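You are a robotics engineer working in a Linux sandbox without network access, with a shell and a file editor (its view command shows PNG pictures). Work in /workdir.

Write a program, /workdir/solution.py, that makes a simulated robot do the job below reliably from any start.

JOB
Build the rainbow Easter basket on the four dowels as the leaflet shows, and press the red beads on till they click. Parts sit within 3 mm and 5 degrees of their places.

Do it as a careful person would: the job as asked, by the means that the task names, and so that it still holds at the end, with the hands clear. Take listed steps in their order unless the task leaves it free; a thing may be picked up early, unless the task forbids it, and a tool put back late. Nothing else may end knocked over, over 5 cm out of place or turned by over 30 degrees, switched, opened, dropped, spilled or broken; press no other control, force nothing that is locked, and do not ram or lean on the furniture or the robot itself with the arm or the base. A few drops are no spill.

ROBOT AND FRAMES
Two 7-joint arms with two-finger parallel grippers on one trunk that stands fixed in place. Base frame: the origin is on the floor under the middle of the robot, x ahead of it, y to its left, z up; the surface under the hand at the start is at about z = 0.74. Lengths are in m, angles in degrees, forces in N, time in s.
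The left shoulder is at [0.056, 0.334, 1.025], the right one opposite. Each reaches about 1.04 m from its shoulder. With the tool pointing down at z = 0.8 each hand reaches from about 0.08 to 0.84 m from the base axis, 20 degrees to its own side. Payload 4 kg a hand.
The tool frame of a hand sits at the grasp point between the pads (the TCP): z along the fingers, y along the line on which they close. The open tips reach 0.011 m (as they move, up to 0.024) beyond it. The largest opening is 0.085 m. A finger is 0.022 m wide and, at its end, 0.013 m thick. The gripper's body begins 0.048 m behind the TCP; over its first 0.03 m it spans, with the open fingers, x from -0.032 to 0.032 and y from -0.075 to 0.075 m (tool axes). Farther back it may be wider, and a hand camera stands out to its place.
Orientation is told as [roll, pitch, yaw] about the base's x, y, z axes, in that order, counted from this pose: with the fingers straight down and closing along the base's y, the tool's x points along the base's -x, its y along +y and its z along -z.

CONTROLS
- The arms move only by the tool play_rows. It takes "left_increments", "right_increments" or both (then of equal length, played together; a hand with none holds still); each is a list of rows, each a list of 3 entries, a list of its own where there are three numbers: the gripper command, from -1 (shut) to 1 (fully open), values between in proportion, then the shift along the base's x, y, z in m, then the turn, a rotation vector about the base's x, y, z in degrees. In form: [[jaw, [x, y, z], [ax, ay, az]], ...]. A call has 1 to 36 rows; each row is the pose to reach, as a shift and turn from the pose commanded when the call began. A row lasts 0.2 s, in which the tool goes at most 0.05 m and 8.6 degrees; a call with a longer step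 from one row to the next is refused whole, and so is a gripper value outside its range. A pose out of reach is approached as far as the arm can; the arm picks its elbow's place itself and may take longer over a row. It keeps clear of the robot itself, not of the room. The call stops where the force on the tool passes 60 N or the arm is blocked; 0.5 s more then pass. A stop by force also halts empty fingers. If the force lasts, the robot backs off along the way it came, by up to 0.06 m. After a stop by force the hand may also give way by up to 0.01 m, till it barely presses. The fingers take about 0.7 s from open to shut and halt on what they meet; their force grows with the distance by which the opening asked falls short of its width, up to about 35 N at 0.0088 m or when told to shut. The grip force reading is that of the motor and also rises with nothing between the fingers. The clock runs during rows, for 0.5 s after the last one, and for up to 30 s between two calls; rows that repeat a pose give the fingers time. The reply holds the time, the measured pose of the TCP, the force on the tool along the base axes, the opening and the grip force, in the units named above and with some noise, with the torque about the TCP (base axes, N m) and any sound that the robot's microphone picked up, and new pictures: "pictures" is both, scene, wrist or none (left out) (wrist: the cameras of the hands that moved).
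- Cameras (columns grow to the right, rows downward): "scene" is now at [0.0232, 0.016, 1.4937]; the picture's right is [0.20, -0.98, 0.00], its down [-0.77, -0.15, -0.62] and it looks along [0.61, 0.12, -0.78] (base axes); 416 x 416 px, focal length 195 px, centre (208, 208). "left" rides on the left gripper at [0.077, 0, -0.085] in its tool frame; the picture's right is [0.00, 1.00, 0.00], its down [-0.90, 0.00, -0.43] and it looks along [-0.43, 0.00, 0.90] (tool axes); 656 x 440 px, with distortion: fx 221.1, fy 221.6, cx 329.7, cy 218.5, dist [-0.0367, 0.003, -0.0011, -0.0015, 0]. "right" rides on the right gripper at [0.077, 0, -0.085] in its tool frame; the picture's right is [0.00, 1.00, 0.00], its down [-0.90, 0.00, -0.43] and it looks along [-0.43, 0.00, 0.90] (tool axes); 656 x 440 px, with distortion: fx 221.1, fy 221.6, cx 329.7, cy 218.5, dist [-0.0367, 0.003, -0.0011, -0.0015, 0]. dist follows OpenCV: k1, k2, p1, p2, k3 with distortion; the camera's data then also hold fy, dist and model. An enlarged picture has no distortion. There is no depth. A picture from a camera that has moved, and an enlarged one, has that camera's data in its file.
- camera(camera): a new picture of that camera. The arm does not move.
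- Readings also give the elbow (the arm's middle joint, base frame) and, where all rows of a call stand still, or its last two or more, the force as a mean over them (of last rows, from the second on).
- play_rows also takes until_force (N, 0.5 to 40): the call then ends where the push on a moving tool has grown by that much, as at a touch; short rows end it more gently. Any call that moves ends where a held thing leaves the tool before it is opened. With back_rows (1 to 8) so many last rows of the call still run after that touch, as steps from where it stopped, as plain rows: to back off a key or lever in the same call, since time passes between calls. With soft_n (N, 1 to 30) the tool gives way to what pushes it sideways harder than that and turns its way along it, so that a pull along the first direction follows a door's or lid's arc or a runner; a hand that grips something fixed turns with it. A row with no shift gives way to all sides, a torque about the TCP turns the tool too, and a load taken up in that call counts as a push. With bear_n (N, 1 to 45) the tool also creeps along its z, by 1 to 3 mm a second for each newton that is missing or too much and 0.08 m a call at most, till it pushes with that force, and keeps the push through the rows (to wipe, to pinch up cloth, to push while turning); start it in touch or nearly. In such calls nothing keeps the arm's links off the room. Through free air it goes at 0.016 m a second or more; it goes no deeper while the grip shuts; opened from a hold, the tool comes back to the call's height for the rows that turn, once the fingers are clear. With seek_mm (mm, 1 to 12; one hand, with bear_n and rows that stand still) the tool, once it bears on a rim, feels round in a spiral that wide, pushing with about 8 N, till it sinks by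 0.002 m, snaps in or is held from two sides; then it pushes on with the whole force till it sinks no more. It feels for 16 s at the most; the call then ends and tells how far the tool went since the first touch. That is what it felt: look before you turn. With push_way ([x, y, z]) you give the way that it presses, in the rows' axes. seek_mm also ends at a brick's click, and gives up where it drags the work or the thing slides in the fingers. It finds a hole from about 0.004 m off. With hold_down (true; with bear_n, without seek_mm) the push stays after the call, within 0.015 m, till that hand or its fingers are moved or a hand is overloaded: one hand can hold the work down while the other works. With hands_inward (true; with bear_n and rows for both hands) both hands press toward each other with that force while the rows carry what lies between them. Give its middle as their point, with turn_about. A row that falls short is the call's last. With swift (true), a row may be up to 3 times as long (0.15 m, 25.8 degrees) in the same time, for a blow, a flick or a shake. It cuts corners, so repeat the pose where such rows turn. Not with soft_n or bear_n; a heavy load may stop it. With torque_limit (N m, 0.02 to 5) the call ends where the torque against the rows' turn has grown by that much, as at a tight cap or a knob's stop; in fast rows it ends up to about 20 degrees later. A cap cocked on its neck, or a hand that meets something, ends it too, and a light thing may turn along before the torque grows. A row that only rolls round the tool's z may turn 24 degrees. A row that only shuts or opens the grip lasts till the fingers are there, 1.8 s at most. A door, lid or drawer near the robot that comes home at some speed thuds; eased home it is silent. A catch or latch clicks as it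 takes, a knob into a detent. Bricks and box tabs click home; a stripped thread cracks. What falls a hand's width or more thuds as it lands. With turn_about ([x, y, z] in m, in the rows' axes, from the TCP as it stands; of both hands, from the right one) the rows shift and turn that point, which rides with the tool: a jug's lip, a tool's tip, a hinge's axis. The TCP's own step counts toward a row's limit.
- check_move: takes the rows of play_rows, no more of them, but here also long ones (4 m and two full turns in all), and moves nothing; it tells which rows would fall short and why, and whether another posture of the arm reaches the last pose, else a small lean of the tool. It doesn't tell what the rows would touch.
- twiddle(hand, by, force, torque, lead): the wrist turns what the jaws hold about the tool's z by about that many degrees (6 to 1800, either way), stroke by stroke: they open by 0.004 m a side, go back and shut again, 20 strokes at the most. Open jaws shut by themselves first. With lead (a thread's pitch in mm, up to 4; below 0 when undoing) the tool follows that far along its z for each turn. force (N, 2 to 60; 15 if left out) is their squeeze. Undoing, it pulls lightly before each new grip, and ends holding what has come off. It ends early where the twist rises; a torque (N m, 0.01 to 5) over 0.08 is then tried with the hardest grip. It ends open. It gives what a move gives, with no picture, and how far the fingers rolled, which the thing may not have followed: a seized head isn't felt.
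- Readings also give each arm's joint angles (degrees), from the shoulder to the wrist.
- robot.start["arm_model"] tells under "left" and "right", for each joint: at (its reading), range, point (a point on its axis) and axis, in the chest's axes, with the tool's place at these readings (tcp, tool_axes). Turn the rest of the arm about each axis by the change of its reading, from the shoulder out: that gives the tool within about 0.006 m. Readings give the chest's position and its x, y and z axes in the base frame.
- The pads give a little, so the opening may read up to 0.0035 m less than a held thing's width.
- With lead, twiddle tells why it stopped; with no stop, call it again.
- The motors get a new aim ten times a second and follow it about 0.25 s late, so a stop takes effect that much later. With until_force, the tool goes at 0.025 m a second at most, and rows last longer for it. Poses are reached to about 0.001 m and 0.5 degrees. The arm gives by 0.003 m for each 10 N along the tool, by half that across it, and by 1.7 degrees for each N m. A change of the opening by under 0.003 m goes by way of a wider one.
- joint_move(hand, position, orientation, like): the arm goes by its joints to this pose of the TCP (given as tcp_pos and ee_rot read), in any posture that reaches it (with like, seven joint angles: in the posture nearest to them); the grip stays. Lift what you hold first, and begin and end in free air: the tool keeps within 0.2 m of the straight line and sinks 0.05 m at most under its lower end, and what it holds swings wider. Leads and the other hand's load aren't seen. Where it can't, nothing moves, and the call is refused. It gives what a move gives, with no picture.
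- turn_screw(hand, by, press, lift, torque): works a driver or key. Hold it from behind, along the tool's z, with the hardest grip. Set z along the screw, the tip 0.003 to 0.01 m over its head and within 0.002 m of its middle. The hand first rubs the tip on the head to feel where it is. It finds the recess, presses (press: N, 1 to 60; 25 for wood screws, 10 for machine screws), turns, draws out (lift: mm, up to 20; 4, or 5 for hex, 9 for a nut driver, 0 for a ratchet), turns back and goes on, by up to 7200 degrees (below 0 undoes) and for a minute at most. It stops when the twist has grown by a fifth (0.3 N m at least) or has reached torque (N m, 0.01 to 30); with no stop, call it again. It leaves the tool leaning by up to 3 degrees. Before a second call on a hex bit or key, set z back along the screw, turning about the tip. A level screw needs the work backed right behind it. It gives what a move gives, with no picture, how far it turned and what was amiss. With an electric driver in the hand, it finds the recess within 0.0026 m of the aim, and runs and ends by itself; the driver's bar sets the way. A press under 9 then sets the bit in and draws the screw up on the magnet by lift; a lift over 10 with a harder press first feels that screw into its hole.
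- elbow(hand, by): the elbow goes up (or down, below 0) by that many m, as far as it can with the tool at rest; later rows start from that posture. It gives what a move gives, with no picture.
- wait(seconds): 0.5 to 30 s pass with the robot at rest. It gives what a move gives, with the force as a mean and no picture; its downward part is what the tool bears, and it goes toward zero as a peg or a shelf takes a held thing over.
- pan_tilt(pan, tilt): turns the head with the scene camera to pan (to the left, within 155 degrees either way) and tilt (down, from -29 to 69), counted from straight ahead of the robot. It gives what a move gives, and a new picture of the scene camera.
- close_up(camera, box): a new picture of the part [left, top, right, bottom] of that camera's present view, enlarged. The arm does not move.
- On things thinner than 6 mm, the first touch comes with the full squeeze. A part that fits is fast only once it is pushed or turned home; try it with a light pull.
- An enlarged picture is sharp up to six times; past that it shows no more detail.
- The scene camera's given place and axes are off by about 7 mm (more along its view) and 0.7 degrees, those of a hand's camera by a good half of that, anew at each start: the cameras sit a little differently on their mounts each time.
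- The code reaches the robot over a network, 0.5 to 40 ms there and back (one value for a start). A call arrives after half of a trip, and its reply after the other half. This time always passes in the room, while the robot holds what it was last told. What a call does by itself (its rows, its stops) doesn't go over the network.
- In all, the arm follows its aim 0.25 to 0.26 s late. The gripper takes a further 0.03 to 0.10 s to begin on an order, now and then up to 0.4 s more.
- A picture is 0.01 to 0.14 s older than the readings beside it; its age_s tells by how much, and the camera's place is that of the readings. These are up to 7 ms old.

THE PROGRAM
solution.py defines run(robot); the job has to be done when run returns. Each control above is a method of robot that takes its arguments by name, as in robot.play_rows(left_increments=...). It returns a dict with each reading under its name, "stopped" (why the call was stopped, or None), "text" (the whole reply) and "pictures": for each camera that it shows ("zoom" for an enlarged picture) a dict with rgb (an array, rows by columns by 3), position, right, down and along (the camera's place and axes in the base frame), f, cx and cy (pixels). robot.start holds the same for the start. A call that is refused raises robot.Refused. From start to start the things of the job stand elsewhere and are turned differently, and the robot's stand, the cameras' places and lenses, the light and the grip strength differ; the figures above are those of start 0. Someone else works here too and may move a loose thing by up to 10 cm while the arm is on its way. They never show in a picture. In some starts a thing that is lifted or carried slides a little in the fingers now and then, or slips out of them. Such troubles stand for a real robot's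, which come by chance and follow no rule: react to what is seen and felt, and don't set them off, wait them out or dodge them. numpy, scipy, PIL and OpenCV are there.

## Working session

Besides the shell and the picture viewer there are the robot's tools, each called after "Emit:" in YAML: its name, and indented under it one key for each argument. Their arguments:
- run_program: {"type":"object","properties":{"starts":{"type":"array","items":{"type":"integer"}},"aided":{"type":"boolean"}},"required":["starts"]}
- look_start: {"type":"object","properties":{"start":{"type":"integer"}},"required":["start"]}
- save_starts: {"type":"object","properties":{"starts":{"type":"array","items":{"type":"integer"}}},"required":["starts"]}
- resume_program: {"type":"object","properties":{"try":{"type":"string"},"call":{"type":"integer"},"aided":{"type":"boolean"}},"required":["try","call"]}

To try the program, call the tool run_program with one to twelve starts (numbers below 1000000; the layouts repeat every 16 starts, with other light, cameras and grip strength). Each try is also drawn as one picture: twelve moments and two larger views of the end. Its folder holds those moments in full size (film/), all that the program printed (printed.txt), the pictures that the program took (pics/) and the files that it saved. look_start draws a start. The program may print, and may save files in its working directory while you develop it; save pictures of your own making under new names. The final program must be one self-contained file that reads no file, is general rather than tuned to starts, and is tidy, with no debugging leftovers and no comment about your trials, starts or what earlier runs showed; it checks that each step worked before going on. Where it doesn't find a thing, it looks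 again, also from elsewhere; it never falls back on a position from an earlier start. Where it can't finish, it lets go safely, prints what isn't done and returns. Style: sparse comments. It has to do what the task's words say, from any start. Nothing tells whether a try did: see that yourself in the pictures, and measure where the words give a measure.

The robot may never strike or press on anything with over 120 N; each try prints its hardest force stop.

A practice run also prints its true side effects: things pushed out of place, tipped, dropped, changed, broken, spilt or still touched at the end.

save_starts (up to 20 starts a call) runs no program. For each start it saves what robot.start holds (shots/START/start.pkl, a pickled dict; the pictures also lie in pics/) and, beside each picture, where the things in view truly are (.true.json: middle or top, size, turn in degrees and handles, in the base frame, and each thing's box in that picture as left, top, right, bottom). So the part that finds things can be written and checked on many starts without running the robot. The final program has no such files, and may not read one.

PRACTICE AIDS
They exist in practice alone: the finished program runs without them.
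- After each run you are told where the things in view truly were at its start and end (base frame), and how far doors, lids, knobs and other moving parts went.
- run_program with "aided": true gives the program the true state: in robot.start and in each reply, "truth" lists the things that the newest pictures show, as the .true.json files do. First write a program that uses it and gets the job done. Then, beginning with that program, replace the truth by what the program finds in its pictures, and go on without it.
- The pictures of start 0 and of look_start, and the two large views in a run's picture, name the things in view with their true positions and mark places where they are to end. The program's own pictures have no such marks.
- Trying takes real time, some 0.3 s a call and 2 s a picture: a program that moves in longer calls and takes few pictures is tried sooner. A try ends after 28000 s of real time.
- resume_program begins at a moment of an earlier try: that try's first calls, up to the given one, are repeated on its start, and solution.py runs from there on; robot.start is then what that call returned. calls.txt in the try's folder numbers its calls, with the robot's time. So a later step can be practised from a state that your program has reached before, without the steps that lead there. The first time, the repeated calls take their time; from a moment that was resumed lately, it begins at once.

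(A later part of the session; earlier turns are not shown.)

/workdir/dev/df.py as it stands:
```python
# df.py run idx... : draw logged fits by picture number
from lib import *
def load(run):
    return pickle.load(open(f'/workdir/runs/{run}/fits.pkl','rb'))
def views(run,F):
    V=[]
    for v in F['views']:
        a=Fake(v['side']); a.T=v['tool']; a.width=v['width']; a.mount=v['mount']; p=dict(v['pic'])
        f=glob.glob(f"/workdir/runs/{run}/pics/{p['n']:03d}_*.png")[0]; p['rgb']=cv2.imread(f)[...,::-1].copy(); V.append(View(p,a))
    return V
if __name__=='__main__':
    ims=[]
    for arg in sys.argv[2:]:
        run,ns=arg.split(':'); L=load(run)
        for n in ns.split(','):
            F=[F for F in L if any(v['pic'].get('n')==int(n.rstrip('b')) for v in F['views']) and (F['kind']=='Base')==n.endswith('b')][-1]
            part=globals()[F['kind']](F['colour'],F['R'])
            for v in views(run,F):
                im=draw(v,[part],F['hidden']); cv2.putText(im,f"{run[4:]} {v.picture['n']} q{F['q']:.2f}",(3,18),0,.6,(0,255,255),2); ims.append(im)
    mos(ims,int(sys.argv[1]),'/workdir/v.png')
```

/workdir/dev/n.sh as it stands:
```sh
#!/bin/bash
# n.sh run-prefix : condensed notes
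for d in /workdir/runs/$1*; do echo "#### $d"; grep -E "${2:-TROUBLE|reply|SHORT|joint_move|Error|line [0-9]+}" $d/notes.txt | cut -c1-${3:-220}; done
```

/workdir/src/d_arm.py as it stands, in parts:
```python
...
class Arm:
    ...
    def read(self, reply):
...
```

Emit:
run_program:
  starts: [0,9,6,3]

```text
start 0: the program ran to its end; ended at 929 s after 726 calls; force stops 0; side effects: none; picture: runs/013_start0/film.png
truly, at the start (base frame, m): dowel base middle [0.505, 0.126, 0.794], turned -90.0 degrees; basket slat middle [0.664, -0.252, 0.752], turned 53.0 degrees; basket slat middle [0.555, 0.326, 0.752], turned -88.0 degrees; basket slat middle [0.665, -0.073, 0.752], turned -90.0 degrees; basket slat middle [0.657, 0.242, 0.752], turned -171.0 degrees; basket slat middle [0.467, 0.527, 0.752], turned -147.0 degrees; basket slat middle [0.611, -0.074, 0.752], turned -92.0 degrees; basket slat middle [0.638, 0.519, 0.752], turned 19.0 degrees; basket slat middle [0.719, -0.073, 0.752], turned -88.0 degrees; basket slat middle [0.509, -0.284, 0.752], turned -3.0 degrees; basket slat middle [0.466, 0.321, 0.752], turned 58.0 degrees; basket slat middle [0.542, -0.034, 0.752], turned -59.0 degrees; basket slat middle [0.65, 0.401, 0.752], turned -97.0 degrees; basket hoop middle [0.712, 0.114, 0.792], turned -69.0 degrees; wooden bead middle [0.605, 0.335, 0.757], turned -150.0 degrees; wooden bead middle [0.692, 0.433, 0.757], turned 69.0 degrees
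truly, at the end (base frame, m): dowel base middle [0.505, 0.13, 0.794], turned -89.0 degrees; basket slat middle [0.451, 0.129, 0.772], turned 91.0 degrees; basket slat middle [0.56, 0.131, 0.772], turned -89.0 degrees; basket slat middle [0.506, 0.075, 0.781], turned -179.0 degrees; basket slat middle [0.504, 0.184, 0.781], turned -179.0 degrees; basket slat middle [0.56, 0.131, 0.79], turned 91.0 degrees; basket slat middle [0.451, 0.129, 0.79], turned -89.0 degrees; basket slat middle [0.504, 0.185, 0.799], turned 1.0 degrees; basket slat middle [0.506, 0.075, 0.799], turned -179.0 degrees; basket slat middle [0.451, 0.128, 0.808], turned 91.0 degrees; basket slat middle [0.56, 0.13, 0.808], turned -89.0 degrees; basket slat middle [0.507, 0.075, 0.817], turned 1.0 degrees; basket slat middle [0.504, 0.185, 0.817], turned -179.0 degrees; basket hoop middle [0.505, 0.129, 0.866], turned -89.0 degrees; wooden bead middle [0.562, 0.076, 0.839], turned 134.0 degrees; wooden bead middle [0.559, 0.186, 0.839], turned 86.0 degrees
Trying again: the red bead has moved.
time 929 calls 726 troubles 1

start 9: the program ran to its end; ended at 958 s after 724 calls; force stops 0; side effects: none; picture: runs/013_start9/film.png
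truly, at the start (base frame, m): dowel base middle [0.35, 0.071, 0.794], turned -91.0 degrees; basket slat middle [0.342, -0.128, 0.752], turned -91.0 degrees; basket slat middle [0.399, 0.31, 0.752], turned 87.0 degrees; basket slat middle [0.51, -0.015, 0.752], turned 6.0 degrees; basket slat middle [0.567, 0.267, 0.752], turned -89.0 degrees; basket slat middle [0.528, 0.442, 0.752], turned 114.0 degrees; basket slat middle [0.379, -0.347, 0.752], turned -96.0 degrees; basket slat middle [0.459, 0.269, 0.752], turned -93.0 degrees; basket slat middle [0.509, -0.128, 0.752], turned -16.0 degrees; basket slat middle [0.288, -0.127, 0.752], turned -93.0 degrees; basket slat middle [0.351, 0.272, 0.752], turned -91.0 degrees; basket slat middle [0.396, -0.13, 0.752], turned -89.0 degrees; basket slat middle [0.513, 0.268, 0.752], turned -91.0 degrees; basket hoop middle [0.577, 0.109, 0.792], turned -174.0 degrees; wooden bead middle [0.448, 0.372, 0.757], turned 137.0 degrees; wooden bead middle [0.28, 0.296, 0.757], turned -147.0 degrees
truly, at the end (base frame, m): dowel base middle [0.351, 0.073, 0.794], turned -92.0 degrees; basket slat middle [0.406, 0.071, 0.772], turned -92.0 degrees; basket slat middle [0.297, 0.075, 0.772], turned 88.0 degrees; basket slat middle [0.35, 0.018, 0.781], turned -2.0 degrees; basket slat middle [0.354, 0.128, 0.781], turned -2.0 degrees; basket slat middle [0.297, 0.075, 0.79], turned 88.0 degrees; basket slat middle [0.406, 0.072, 0.79], turned -92.0 degrees; basket slat middle [0.353, 0.127, 0.799], turned -2.0 degrees; basket slat middle [0.35, 0.018, 0.799], turned -2.0 degrees; basket slat middle [0.407, 0.072, 0.808], turned -92.0 degrees; basket slat middle [0.297, 0.074, 0.808], turned -92.0 degrees; basket slat middle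 [0.35, 0.018, 0.817], turned 178.0 degrees; basket slat middle [0.354, 0.128, 0.817], turned -2.0 degrees; basket hoop middle [0.352, 0.074, 0.866], turned -92.0 degrees; wooden bead middle [0.298, 0.13, 0.839], turned 60.0 degrees; wooden bead middle [0.295, 0.02, 0.839], turned 157.0 degrees
Trying again: the base is not to be seen.
Trying again: the base is not to be seen.
time 958 calls 724 troubles 2

start 6: the program ran to its end; ended at 1879 s after 1456 calls; force stops 0; side effects: none; picture: runs/013_start6/film.png
truly, at the start (base frame, m): dowel base middle [0.417, 0.206, 0.794], turned -173.0 degrees; basket slat middle [0.471, -0.027, 0.752], turned -84.0 degrees; basket slat middle [0.411, 0.542, 0.752], turned -176.0 degrees; basket slat middle [0.611, -0.025, 0.752], turned -90.0 degrees; basket slat middle [0.637, 0.52, 0.752], turned 8.0 degrees; basket slat middle [0.395, 0.375, 0.752], turned -92.0 degrees; basket slat middle [0.744, 0.086, 0.744], turned -78.0 degrees; basket slat middle [0.676, 0.325, 0.752], turned -114.0 degrees; basket slat middle [0.662, -0.048, 0.752], turned -92.0 degrees; basket slat middle [0.353, -0.154, 0.75], turned 85.0 degrees; basket slat middle [0.449, 0.375, 0.752], turned -90.0 degrees; basket slat middle [0.536, -0.213, 0.752], turned -156.0 degrees; basket slat middle [0.707, 0.46, 0.752], turned -178.0 degrees; basket hoop middle [0.625, 0.175, 0.792], turned -90.0 degrees; wooden bead middle [0.564, 0.435, 0.757], turned -41.0 degrees; wooden bead middle [0.441, 0.478, 0.757], turned -140.0 degrees
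truly, at the end (base frame, m): dowel base middle [0.41, 0.216, 0.794], turned -169.0 degrees; basket slat middle [0.357, 0.206, 0.772], turned -79.0 degrees; basket slat middle [0.464, 0.227, 0.772], turned 101.0 degrees; basket slat middle [0.42, 0.163, 0.781], turned 11.0 degrees; basket slat middle [0.399, 0.27, 0.781], turned 12.0 degrees; basket slat middle [0.463, 0.226, 0.79], turned 101.0 degrees; basket slat middle [0.356, 0.206, 0.79], turned -78.0 degrees; basket slat middle [0.399, 0.269, 0.799], turned -169.0 degrees; basket slat middle [0.42, 0.163, 0.799], turned -169.0 degrees; basket slat middle [0.356, 0.206, 0.808], turned 101.0 degrees; basket slat middle [0.463, 0.226, 0.808], turned 101.0 degrees; basket slat middle [0.42, 0.162, 0.817], turned -169.0 degrees; basket slat middle [0.4, 0.27, 0.817], turned -169.0 degrees; basket hoop middle [0.409, 0.216, 0.866], turned -79.0 degrees; wooden bead middle [0.345, 0.259, 0.839], turned -120.0 degrees; wooden bead middle [0.547, 0.169, 0.757], turned 170.0 degrees
Trying again: the base is not to be seen.
Trying again: the base is not to be seen.
Trying again: the left hand could not get to [0.47 0.21 0.88].
Stopped: the red bead could not be fitted. Not fitted: 2 red bead.
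time 1879 calls 1456 troubles 3

start 3: the program ran to its end; ended at 1014 s after 752 calls; force stops 0; side effects: none; picture: runs/013_start3/film.png
truly, at the start (base frame, m): dowel base middle [0.348, 0.039, 0.794], turned -164.0 degrees; basket slat middle [0.362, -0.138, 0.752], turned -90.0 degrees; basket slat middle [0.426, 0.277, 0.752], turned 94.0 degrees; basket slat middle [0.409, -0.324, 0.752], turned 4.0 degrees; basket slat middle [0.596, 0.271, 0.752], turned -112.0 degrees; basket slat middle [0.294, 0.226, 0.752], turned 91.0 degrees; basket slat middle [0.47, -0.139, 0.752], turned -92.0 degrees; basket slat middle [0.36, 0.432, 0.752], turned 138.0 degrees; basket slat middle [0.596, -0.173, 0.752], turned -74.0 degrees; basket slat middle [0.292, -0.232, 0.752], turned 79.0 degrees; basket slat middle [0.364, 0.262, 0.752], turned -90.0 degrees; basket slat middle [0.416, -0.139, 0.752], turned -88.0 degrees; basket slat middle [0.526, 0.261, 0.752], turned -90.0 degrees; basket hoop middle [0.57, 0.048, 0.792], turned -177.0 degrees; wooden bead middle [0.243, 0.398, 0.749], turned 67.0 degrees; wooden bead middle [0.499, 0.41, 0.757], turned -4.0 degrees
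truly, at the end (base frame, m): dowel base middle [0.347, 0.039, 0.794], turned -163.0 degrees; basket slat middle [0.295, 0.024, 0.772], turned -73.0 degrees; basket slat middle [0.4, 0.055, 0.772], turned 107.0 degrees; basket slat middle [0.363, -0.013, 0.781], turned 17.0 degrees; basket slat middle [0.331, 0.092, 0.781], turned -163.0 degrees; basket slat middle [0.399, 0.055, 0.79], turned 107.0 degrees; basket slat middle [0.295, 0.023, 0.79], turned -73.0 degrees; basket slat middle [0.332, 0.092, 0.799], turned -163.0 degrees; basket slat middle [0.364, -0.014, 0.799], turned -163.0 degrees; basket slat middle [0.295, 0.024, 0.808], turned 107.0 degrees; basket slat middle [0.401, 0.055, 0.808], turned -73.0 degrees; basket slat middle [0.364, -0.014, 0.817], turned -163.0 degrees; basket slat middle [0.332, 0.092, 0.817], turned 17.0 degrees; basket hoop middle [0.348, 0.039, 0.866], turned -73.0 degrees; wooden bead middle [0.279, 0.076, 0.839], turned -110.0 degrees; wooden bead middle [0.384, 0.108, 0.839], turned -94.0 degrees
Trying again: the base is not to be seen.
time 1014 calls 752 troubles 1
```

View /workdir/runs/013_start0/film.png

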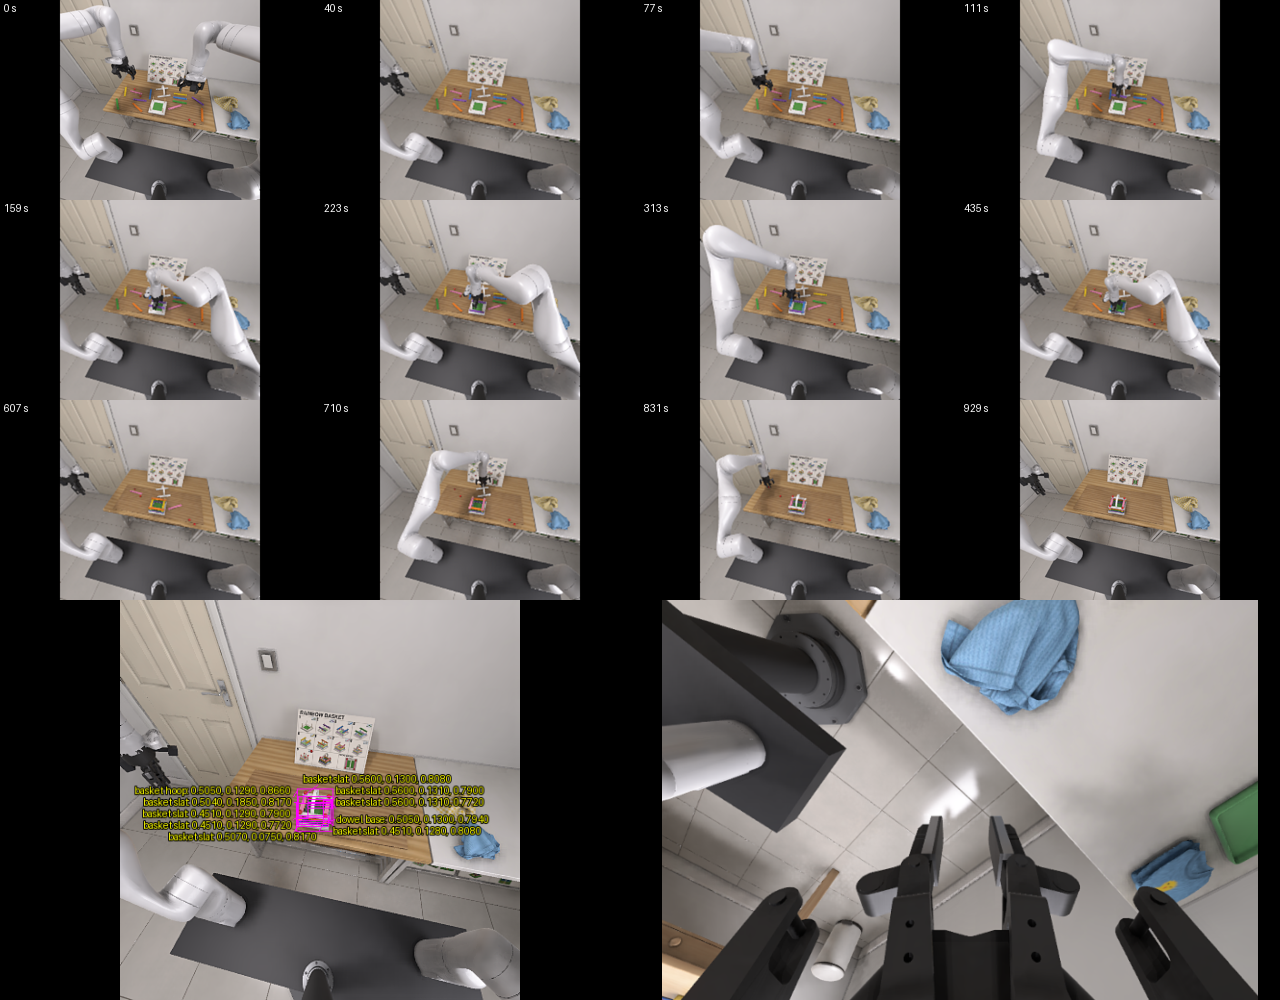

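```bash
cd /workdir; dev/n.sh 013 'TROUBLE|SHORT|joint_move|Error|line [0-9]+|lay_down|seat False' 200; awk '/====== white/{f=1} f' runs/013_start6/notes.txt | cut -c1-210 | head -90
```

```text
#### /workdir/runs/013_start0
[118 173s] seat False
[123 184s] lay_down right at [ 0.4853 -0.1057  0.8132] F[-0.4  0.9 -0.2] w0.0288
[590 741s] TROUBLE in pick the red bead has moved
#### /workdir/runs/013_start3
[2 11s] joint_move [-49.5, 16.8, -4.8, 90.7, 1.5, 72.5, 89.1]
[606 804s] TROUBLE in find_base the base is not to be seen
[611 815s] lay_down left at [0.3422 0.236  0.8139] F[ 1.4 -0.4  0. ] w0.0314
[619 832s] joint_move [-48.8, 17.0, -4.0, 90.1, 1.1, 73.4, 89.9]
[688 920s] seat False
[693 932s] lay_down left at [0.4844 0.1233 0.8141] F[-0.9  0.8  0.9] w0.0315
#### /workdir/runs/013_start6
[35 60s] travel SHORT goal [0.3189 0.2946 0.9008] lean[ -8. -19.] tw-71 str0.712 right at [0.3307 0.2819 0.901 ] F[0.3 0.2 0.2] w0.0852 j[ 85.8  60.   35.   42.9 -10.2  80.6 -55.7]
[381 511s] lay_down right at [ 0.4678 -0.0549  0.8147] F[-0.3  0.6 -0.1] w0.0288
[639 828s] TROUBLE in find_base the base is not to be seen
[644 840s] lay_down left at [0.4341 0.4114 0.8159] F[ 0.6  0.2 -0.3] w0.0302
[813 1061s] seat False
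[818 1073s] lay_down left at [0.4673 0.0736 0.8142] F[0.1 0.1 0.7] w0.0305
[894 1159s] seat False
[899 1171s] lay_down left at [0.4685 0.0725 0.8129] F[0.3 0.  0.2] w0.0311
[992 1282s] TROUBLE in find_base the base is not to be seen
[997 1294s] lay_down left at [0.4508 0.0911 0.8136] F[ 0.5 -1.7  0.1] w0.0311
[1110 1438s] seat False
[1115 1450s] lay_down left at [0.467  0.0735 0.8144] F[-0.5 -0.4 -0.5] w0.0311
[1200 1544s] seat False
[1205 1557s] lay_down left at [0.4651 0.0743 0.8141] F[-0.5 -0.1 -0.4] w0.0309
[1288 1655s] seat False
[1293 1667s] lay_down left at [0.4529 0.0731 0.8156] F[-0.6  0.  -0.2] w0.0309
[1367 1752s] seat False
[1372 1765s] lay_down left at [0.4504 0.0735 0.8129] F[ 0.2 -0.1 -0.1] w0.0311
[1416 1816s] travel SHORT goal [0.4708 0.2121 0.8759] lean[ 0. -0.] tw-36 str0.461 left at [0.4683 0.2133 0.8717] F[ 1.1 -1.7  0. ] w0.0196 j[ 11.1  28.3  -6.8 105.1   4.6  47.1  31.6]
[1416 1816s] TROUBLE in reach the left hand could not get to [0.47 0.21 0.88]
[1421 1828s] lay_down left at [0.5462 0.1699 0.815 ] F[ 0.  -0.1 -0.8] w0.0305
#### /workdir/runs/013_start9
[538 702s] TROUBLE in find_base the base is not to be seen
[543 713s] lay_down left at [0.3907 0.2638 0.8165] F[0.  0.5 0.2] w0.0321
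[663 872s] TROUBLE in find_base the base is not to be seen
[668 882s] lay_down left at [0.3595 0.2753 0.8141] F[-0.6 -0.3 -0.6] w0.0317
[543 705s] ====== white 12
[543 705s] grasp white hoop [0.625  0.1741 0.752 ] y92.0 rp[ 0. -0.] left direct=True lean[ 0. -0.] off0.000 bite8.0 room14 span0.0140 tw18 0.0s
[552 720s]    fit white hoop pics[549, 553] q=0.87 d=[ 0.9  0.2 -0.1] r=[ 0.1 -0.1 -2. ]
[552 720s] grasp white hoop [0.6247 0.175  0.751 ] y90.0 rp[ 0. -0.] left direct=True lean[ 0. -0.] off0.000 bite8.0 room14 span0.0140 tw16 0.0s
[555 723s]    fit white hoop pics[556] q=0.89 d=[0.2 0.3 0. ] r=[0. 0. 0.]
[562 731s] nudge left at [0.624  0.1751 0.8492] F[ 0.4 -0.5 -0.1] w0.0279 goal [0.6244 0.1752 0.8505]
[565 734s] pick True left at [0.6233 0.1753 0.8908] F[ 0.5 -0.3 -1.4] w0.0136 hold z 0.0982 planned 0.0995
[568 738s]    fit white hoop pics[569] q=0.80 d=[-0.3 -0.8  0.8] r=[ 0.2 -0.1  0. ]
[568 738s]    fit green base pics[569] q=0.98 d=[-1.  -0.5  0. ] r=[-0.   0.  -0.1]
[572 742s] line_up True left at [0.4153 0.2087 0.9437] F[-0.3 -0.7 -0.4] w0.0136 base [0.4165 0.2076 0.7678] y5.5 rp[ 0. -0.] err[ 0.   0.2 21.5] tw24 lean[-0.4 -0.2]
[573 745s] sink left -1.1 left at [0.4163 0.2091 0.9301] F[-1.2 -0.8 -0.2] w0.0136
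[574 745s]    fit white hoop pics[575] q=0.78 d=[ 0.3  0.2 -0.2] r=[ 0.   0.  -0.1]
[575 746s] sink left 0.6 left at [0.4153 0.2088 0.9271] F[ 0.5 -0.5  0.3] w0.0136
[576 748s] sink left 1.7 left at [0.4158 0.2077 0.9232] F[-0.7 -0.4 -0.1] w0.0136
[578 750s] seat True
[580 751s]    fit white hoop pics[581] q=0.72 d=[ 0.1 -0.1  0.2] r=[-0.2  0.6  0.1]
[580 751s] ====== red 13
[580 751s] grasp red bead [0.441  0.4781 0.752 ] y0.0 rp[ 0. -0.] left direct=True lean[ 0. -0.] off0.000 bite6.5 room14 span0.0210 tw84 0.4s
[587 759s]    fit red bead pics[584, 588] q=1.00 d=[-0.1  0.3  3.3] r=[-0. -0.  0.]
[587 759s] grasp red bead [0.4409 0.4784 0.7555] y0.0 rp[ 0. -0.] left direct=True lean[ 0. -0.] off0.000 bite6.5 room14 span0.0210 tw-6 0.1s
[591 765s]    fit red bead pics[592] q=1.00 d=[ 0.1 -0.2 -0. ] r=[-0.   0.  -0.4]
[596 772s] nudge left at [0.4394 0.4776 0.7739] F[-0.1  0.  -0.4] w0.0348 goal [0.441  0.4781 0.7733]
[599 775s] pick True left at [0.4391 0.4779 0.8161] F[ 0.  -0.3  0.4] w0.0194 hold z 0.0184 planned 0.0178
[603 779s]    fit red bead pics[604] q=0.61 d=[ 0.8 -0.2 -0.6] r=[-0. -0. -0.]
[603 779s]    fit green base pics[603] q=0.40 d=[-0.   0.1 -0. ] r=[0.  0.  0.1]
[610 789s]    fit green base pics[611] q=0.45 d=[-0.   0.4 -0.6] r=[-0.   0.   0.7]
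[616 796s]    fit green base pics[617] q=0.75 d=[-0.2  6.6  5.3] r=[-0.  -0.   5.5]
[616 796s] find_base [0.4178 0.2086 0.767 ] y5.5 rp[ 0. -0.]
[620 802s]    fit red bead pics[621] q=0.61 d=[-0.1  0.2 -0.4] r=[-0.  0. -0.]
[620 802s]    fit green base pics[620] q=0.40 d=[ 0.  -1.2  0. ] r=[-0.   0.   0.1]
[627 811s]    fit green base pics[628] q=0.45 d=[-0.   0.3 -0. ] r=[0.  0.1 0.7]
[633 819s]    fit green base pics[634] q=0.00 d=[0. 0. 0.] r=[0. 0. 0.]
[639 828s]    fit green base pics[640] q=0.00 d=[0. 0. 0.] r=[0. 0. 0.]
[639 828s] TROUBLE in find_base the base is not to be seen
[639 828s] free_spot [0.4343 0.4101 0.7749] lean[0. 0.] 2.5s
[641 837s] nudge left at [0.4345 0.4102 0.7739] F[-0.2  0.6 -0.2] w0.0194 goal [0.4343 0.4101 0.7629]
[644 840s] lay_down left at [0.4341 0.4114 0.8159] F[ 0.6  0.2 -0.3] w0.0302
[661 862s] survey 4 parts leaflet [0.804 0.114 0.74 ] 1.7s re[0.562 0.434] re[0.436 0.41 ] re[ 0.652 -0.168] re[ 0.482 -0.14 ]
[661 862s] ====== red 13
[661 862s] grasp red bead [ 0.652 -0.168  0.752] y0.0 rp[ 0. -0.] left direct=True lean[-10.  -6.] off0.000 bite6.5 room14 span0.0210 tw-22 0.6s
[669 878s]    fit red bead pics[667, 670] q=1.00 d=[-1.3  3.2  3.5] r=[ 0.  0. -0.]
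[669 878s] grasp red bead [ 0.6507 -0.1648  0.7555] y-0.0 rp[ 0. -0.] left direct=True lean[-8. -8.] off-0.000 bite4.3 room14 span0.0210 tw-5 0.6s
[672 883s]    fit red bead pics[673] q=1.00 d=[ 0.  -0.1 -0. ] r=[-0.  -0.  -0.1]
[675 888s] nudge left at [ 0.6446 -0.1578  0.7764] F[0.4 1.  0.3] w0.0346 goal [ 0.6478 -0.162   0.7751]
[678 892s] pick True left at [ 0.6448 -0.1595  0.8159] F[-1.2 -0.2 -0.3] w0.0208 hold z 0.0224 planned 0.0200
[683 900s]    fit red bead pics[684] q=0.91 d=[ 2.6 -3.   0.2] r=[-0. -0. -0.]
[683 900s]    fit green base pics[683] q=0.38 d=[-1.8  0.4  0. ] r=[-0.   0.   5.5]
[687 907s]    fit green base pics[688] q=0.14 d=[ 7.4 -2.2 -0.9] r=[-0.  -0.   1.5]
[693 914s]    fit green base pics[694] q=0.77 d=[-0.4  0.4  1.5] r=[ 0.  -0.  -2.8]
[693 914s] find_base [0.4175 0.2083 0.767 ] y5.2 rp[ 0. -0.]
[697 918s]    fit red bead pics[698] q=0.93 d=[ 0.4 -0.2  0.3] r=[-0.  0. -0.]
[697 918s]    fit green base pics[697] q=0.99 d=[-0.5 -0.3 -0. ] r=[ 0.  -0.   0.2]
[701 922s] line_up True left at [0.4636 0.2762 0.8699] F[-0.4 -0.6 -0.5] w0.0208 base [0.417 0.208 0.767] y5.5 rp[ 0. -0.] err[ 0.  -0.2 11. ] tw-70 lean[-11.   -4.2]
[702 926s]    reply: heard: snap
[702 926s] sink left 2.4 left at [0.4637 0.2763 0.8573] F[0.4 2.9 4.3] w0.0208
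[704 928s] seat True
[706 929s]    fit red bead pics[707] q=1.00 d=[ 0.3 -0.2 -0.6] r=[ 0.  0. -0.]
[706 929s] ====== red 14
[706 929s] grasp red bead [0.562 0.434 0.752] y0.0 rp[ 0. -0.] left direct=True lean[ 0. -0.] off0.000 bite6.5 room14 span0.0210 tw79 0.3s
[713 943s]    fit red bead pics[711, 714] q=0.99 d=[1.9 1.3 3.6] r=[-0.  0.  0.]
[713 943s] grasp red bead [0.5639 0.4353 0.7555] y0.0 rp[ 0. -0.] left direct=True lean[ 0. -0.] off0.000 bite6.5 room14 span0.0210 tw4 0.1s
[716 948s]    fit red bead pics[717] q=1.00 d=[ 0.1 -0.1 -0. ] r=[ 0.   0.  -0.2]
[718 952s] nudge left at [0.5667 0.4361 0.7732] F[0.  0.  0.7] w0.0347 goal [0.5641 0.4352 0.7733]
[721 956s] pick True left at [0.5655 0.4346 0.8183] F[-0.3  0.  -0.3] w0.0203 hold z 0.0177 planned 0.0178
[725 961s]    fit red bead pics[726] q=0.95 d=[-3.4 -0.9 -0.5] r=[0. 0. 0.]
[725 961s]    fit green base pics[725] q=1.00 d=[ 0.4 -0.6  0. ] r=[-0.  -0.  -0.2]
[730 965s] line_up True left at [0.3589 0.2541 0.8681] F[-0.2  0.7  0. ] w0.0203 base [0.4174 0.2075 0.767 ] y5.3 rp[ 0. -0.] err[ 0.2  0.3 12.4] tw-55 lean[ 0.  -0.1]
[731 969s]    reply: heard: snap
[731 969s] sink left 2.0 left at [0.3574 0.2549 0.8537] F[-1.4  2.6  4.5] w0.0203
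[733 972s] seat True
[735 973s]    fit red bead pics[736] q=1.00 d=[-0.3 -0.7 -0.7] r=[0. 0. 0.]
[735 973s] ====== red 15
[735 973s] grasp red bead [0.436 0.41  0.752] y0.0 rp[ 0. -0.] left direct=True lean[ 0. -0.] off0.000 bite6.5 room14 span0.0210 tw-11 0.4s
[742 979s]    fit red bead pics[740, 743] q=1.00 d=[-0.1  0.7  3.4] r=[-0.  0.  0.]
[742 979s] grasp red bead [0.4359 0.4107 0.7555] y0.0 rp[ 0. -0.] left direct=True lean[ 0. -0.] off0.000 bite6.5 room14 span0.0210 tw4 0.1s
[746 984s]    fit red bead pics[747] q=1.00 d=[ 0.1 -0.  -0. ] r=[-0.   0.  -0.2]
[753 991s] nudge left at [0.4372 0.4093 0.7731] F[-0.2 -0.3  0. ] w0.0356 goal [0.436  0.4107 0.7733]
[756 994s] pick True left at [0.4389 0.4095 0.8141] F[-0.6  0.5  0.4] w0.0196 hold z 0.0176 planned 0.0178
[760 1000s]    fit red bead pics[761] q=0.97 d=[-1.2 -0.6 -0.8] r=[-0.  0.  0.]
[760 1000s]    fit green base pics[760] q=0.35 d=[-0.4 -0.   0. ] r=[-0.  0.  0.]
[768 1009s]    fit green base pics[769] q=0.44 d=[-0.7 -0.3  2. ] r=[ 0.  -0.   1.2]
[774 1017s]    fit green base pics[775] q=0.80 d=[0.1 6.4 5.9] r=[-0.1 -0.   5.3]
[774 1017s] find_base [0.4181 0.2084 0.767 ] y5.3 rp[ 0. -0.]
[778 1021s]    fit red bead pics[779] q=0.98 d=[0.2 0.1 0.1] r=[ 0. -0. -0.]
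[778 1021s]    fit green base pics[778] q=0.30 d=[ 0.  -0.4 -0. ] r=[-0.  -0.   0.2]
[785 1029s]    fit green base pics[786] q=0.50 d=[ 0.  -0.1  1.4] r=[0.  0.  1.4]
[791 1036s]    fit green base pics[792] q=0.76 d=[-0.1  8.1  5.1] r=[-0.1 -0.   5.6]
[791 1036s] find_base [0.4179 0.2081 0.767 ] y5.6 rp[ 0. -0.]
[795 1040s]    fit red bead pics[796] q=0.95 d=[-0.5  0.3  0. ] r=[-0.  0.  0.]
[795 1040s]    fit green base pics[795] q=0.40 d=[-2.3  0.1  0. ] r=[ 0.  0. -0.]
```

```bash
cd /workdir/dev; python df.py 3 013_start6:603b,611b,617b,683b,697b,725b,760b,778b,604; python -c "
import cv2;print(cv2.imread('/workdir/v.png').shape)"; cd ..; dev/n.sh 013 'fit green base' 100 | awk '{print $7}' | tr '\n' ' ' | sed 's/q=//g' | fold -w 200
```

```text
(501, 1809, 3)
 0.99 13, 29, 0.92 0.97 0.97 0.97 0.97 0.96 0.97 0.96 0.94 0.93 0.90 0.89 0.89 0.97 0.98 0.95 0.98 0.94 0.98 0.98 0.98 0.95 0.93 0.96 0.99 1.00 0.96 0.61 0.92  0.99 13, 30, 0.95 0.96 0.97 0.96 0.98 0.
96 0.98 0.96 0.99 0.97 0.93 1.00 0.97 0.99 0.99 0.98 1.00 0.69 0.25 0.73 0.20 0.73 0.45 0.73 0.50 0.34 0.00 0.05 0.05 0.58 0.50 0.78 0.50 0.69 0.50 0.73 0.55 0.93  0.93 14, 30, 0.71 0.88 0.83 0.84 0.8
1 0.84 0.61 0.63 1.00 0.92 0.82 0.83 0.97 0.98 0.91 0.57 0.92 0.69 0.95 0.99 0.98 0.98 0.40 0.45 0.75 0.40 0.45 0.00 0.00 0.38 0.14 0.77 0.99 1.00 0.35 0.44 0.80 0.30 0.50 0.76 0.40 0.64 0.30 0.64 0.3
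4 0.44 0.78 0.05 0.69 0.15 0.20 0.85 0.20 0.74 0.35 0.00 0.78 0.20 0.35 0.80 0.25 0.24 0.81 0.30 0.05 0.00 0.00 0.00 0.34 0.81 0.10 0.15 0.81 0.35 0.54 0.10 0.84 0.40 0.44 0.84 0.10 0.59 0.10 0.05 0.8
1 0.10 0.10 0.74 0.10 0.40 0.75 0.35 0.39 0.00 0.53 0.00 0.59 0.35 0.53 0.10 0.57 0.35 0.44 0.76 0.35 0.70 0.40 0.00 0.72 0.30 0.10 0.00 0.52  1.00 13, 29, 0.94 0.99 0.95 0.99 0.84 0.98 0.90 1.00 0.82
 0.99 0.98 0.98 0.99 0.97 0.98 0.15 0.40 0.00 0.00 0.15 0.79 0.54 0.96 0.20 0.00 0.00 0.00 0.31 0.74 0.63 Traceback (most recent call last):
  File "/workdir/dev/df.py", line 18, in <module>
    for v in views(run,F):
             ~~~~~^^^^^^^
  File "/workdir/dev/df.py", line 9, in views
    f=glob.glob(f"/workdir/runs/{run}/pics/{p['n']:03d}_*.png")[0]; p['rgb']=cv2.imread(f)[...,::-1].copy(); V.append(View(p,a))
      ~~~~~~~~~~~~~~~~~~~~~~~~~~~~~~~~~~~~~~~~~~~~~~~~~~~~~~~~~^^^
IndexError: list index out of range
```

View /workdir/v.png

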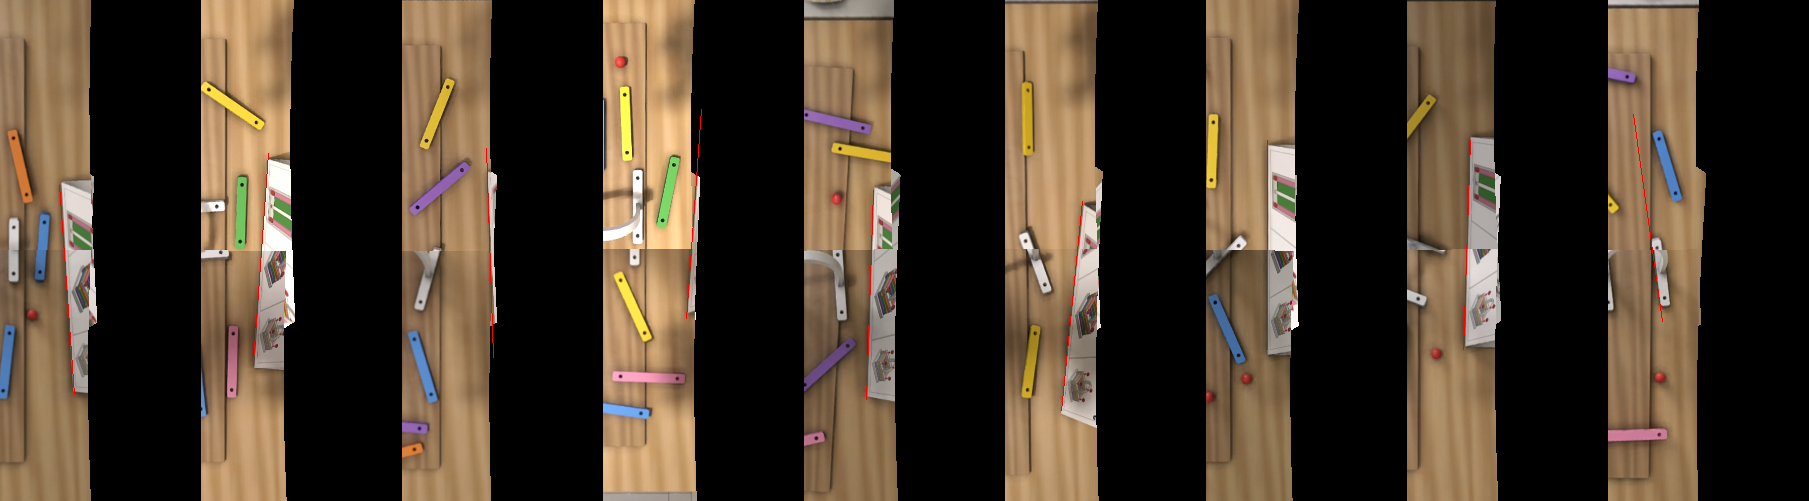

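```bash
cd /workdir/runs/013_start6; ls pics | grep png | tr '\n' ' ' | cut -c1-1500; echo; ls pics | wc -l; ls; du -sh ../013*; df -h /workdir | tail -1; tail -5 calls.txt
```

```text
000_left.png 000_right.png 000_scene.png 010_left.png 013_left.png 017_left.png 021_left.png 024_left.png 028_left.png 034_right.png 037_right.png 042_right.png 047_right.png 050_right.png 055_right.png 060_right.png 066_left.png 069_left.png 073_zoom.png 076_zoom.png 080_zoom.png 090_zoom.png 094_zoom.png 1000_left.png 1003_left.png 1006_left.png 1010_left.png 1013_zoom.png 1014_zoom.png 1015_left.png 1018_left.png 101_zoom.png 1021_left.png 1025_left.png 1029_left.png 1032_zoom.png 1033_zoom.png 1034_left.png 1037_left.png 1040_left.png 1043_left.png 1046_left.png 1050_left.png 1053_left.png 1062_left.png 1065_left.png 106_zoom.png 1070_right.png 1073_right.png 1078_right.png 1082_right.png 1086_right.png 1091_left.png 1095_left.png 1098_left.png 109_zoom.png 1101_zoom.png 1104_zoom.png 1108_zoom.png 1116_zoom.png 1117_zoom.png 1118_left.png 1121_left.png 1124_left.png 1127_left.png 1132_left.png 1135_zoom.png 1136_zoom.png 1137_left.png 1140_left.png 1143_left.png 1146_left.png 1149_left.png 114_zoom.png 1152_zoom.png 1153_zoom.png 1154_left.png 1157_left.png 1161_left.png 1165_zoom.png 1166_zoom.png 1167_left.png 1170_left.png 1173_left.png 1181_zoom.png 1185_zoom.png 1188_zoom.png 1197_zoom.png 1198_zoom.png 1199_left.png 1203_left.png 1206_left.png 1210_left.png 1213_left.png 1216_zoom.png 1217_zoom.png 1218_left.png 1222_left.png 1226_left.png 1230_zoom.png 1231_zoom.png 1232_left.png 1235_left.png 1239_left.png 1242_left.png 1246_left.png 1249_zoom.png 1250_zoom.png 1

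760
calls.txt
film
film.png
fits.pkl
notes.txt
pics
printed.txt
solution.py
51M	../013_start0
62M	../013_start3
129M	../013_start6
56M	../013_start9
/dev/vda        252G  2.6G   79G   4% /
1452 1870.8 s camera
1453 1873.1 s play_rows
1454 1874.1 s wait
1455 1874.1 s camera
1456 1878.9 s play_rows
```

```bash
cd /workdir/runs/013_start6; head -16 calls.txt; ls pics | grep png | sort -n | sed -n '170,200p' | tr '\n' ' '; grep -n "camera\|close_up" calls.txt | sed -n '165,200p' | awk '{print $1}' | cut -d: -f2| tr '\n' ' '; ls pics | grep png | sort -n | tail -3; grep -c "camera\|close_up" calls.txt
```

```text
1 4.8 s play_rows
2 7.0 s play_rows
3 11.8 s play_rows
4 13.2 s play_rows
5 17.7 s play_rows
6 18.7 s wait
7 18.8 s camera
8 22.2 s play_rows
9 23.2 s wait
10 23.2 s camera
11 25.2 s play_rows
12 26.2 s wait
13 26.2 s camera
14 29.6 s play_rows
15 30.6 s wait
16 30.6 s camera
856_left.png 859_left.png 862_zoom.png 863_zoom.png 864_left.png 867_left.png 870_left.png 879_zoom.png 882_zoom.png 886_zoom.png 895_zoom.png 896_zoom.png 897_left.png 900_left.png 903_left.png 906_left.png 910_left.png 914_zoom.png 915_zoom.png 916_left.png 919_left.png 923_left.png 928_zoom.png 929_zoom.png 930_left.png 933_left.png 936_left.png 939_left.png 942_left.png 945_zoom.png 946_zoom.png 795 796 799 802 805 806 807 810 813 821 824 828 837 838 839 842 845 848 852 856 857 858 861 865 869 870 871 874 877 880 883 886 887 888 891 894 1517_left.png
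1520_left.png
1523_left.png
377
```

```bash
cd /workdir/dev; python - <<'E'
s=open('df.py').read()
s=s.replace('''def views(run,F):''','''import functools,os
@functools.cache
def files(run):
    ns=[int(l.split()[0])+1 for l in open(f'/workdir/runs/{run}/calls.txt') if l.split()[-1] in('camera','close_up')]
    fs=sorted((f for f in glob.glob(f'/workdir/runs/{run}/pics/*.png') if not os.path.basename(f).startswith('000')),key=lambda f:int(os.path.basename(f).split('_')[0]))
    return dict(zip(ns[::-1],fs[::-1]))
def views(run,F):''')
s=s.replace('''f=glob.glob(f"/workdir/runs/{run}/pics/{p['n']:03d}_*.png")[0];''','''f=files(run)[p['n']];''')
open('df.py','w').write(s)
E
python df.py 3 013_start6:603b,611b,617b,683b,697b,725b,760b,778b,604; python -c "
import cv2;print(cv2.imread('/workdir/v.png').shape)"; cat ../mos.py
```

```text
(1332, 1968, 3)
import cv2,sys,numpy as np
def mos(files,cols,out='v.png',flip=False,scale=1.0):
    ims=[cv2.imread(f) if isinstance(f,str) else f for f in files]
    if flip: ims=[i[::-1,::-1] for i in ims]
    h=max(i.shape[0] for i in ims); w=max(i.shape[1] for i in ims)
    rows=(len(ims)+cols-1)//cols
    M=np.zeros((rows*h,cols*w,3),np.uint8)
    for k,i in enumerate(ims):
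        M[k//cols*h:k//cols*h+i.shape[0],k%cols*w:k%cols*w+i.shape[1]]=i
    if scale!=1: M=cv2.resize(M,None,fx=scale,fy=scale,interpolation=cv2.INTER_AREA)
    cv2.imwrite(out,M)
if __name__=='__main__':
    mos(sys.argv[4:],int(sys.argv[1]),flip=sys.argv[2]=='1',scale=float(sys.argv[3]))
```

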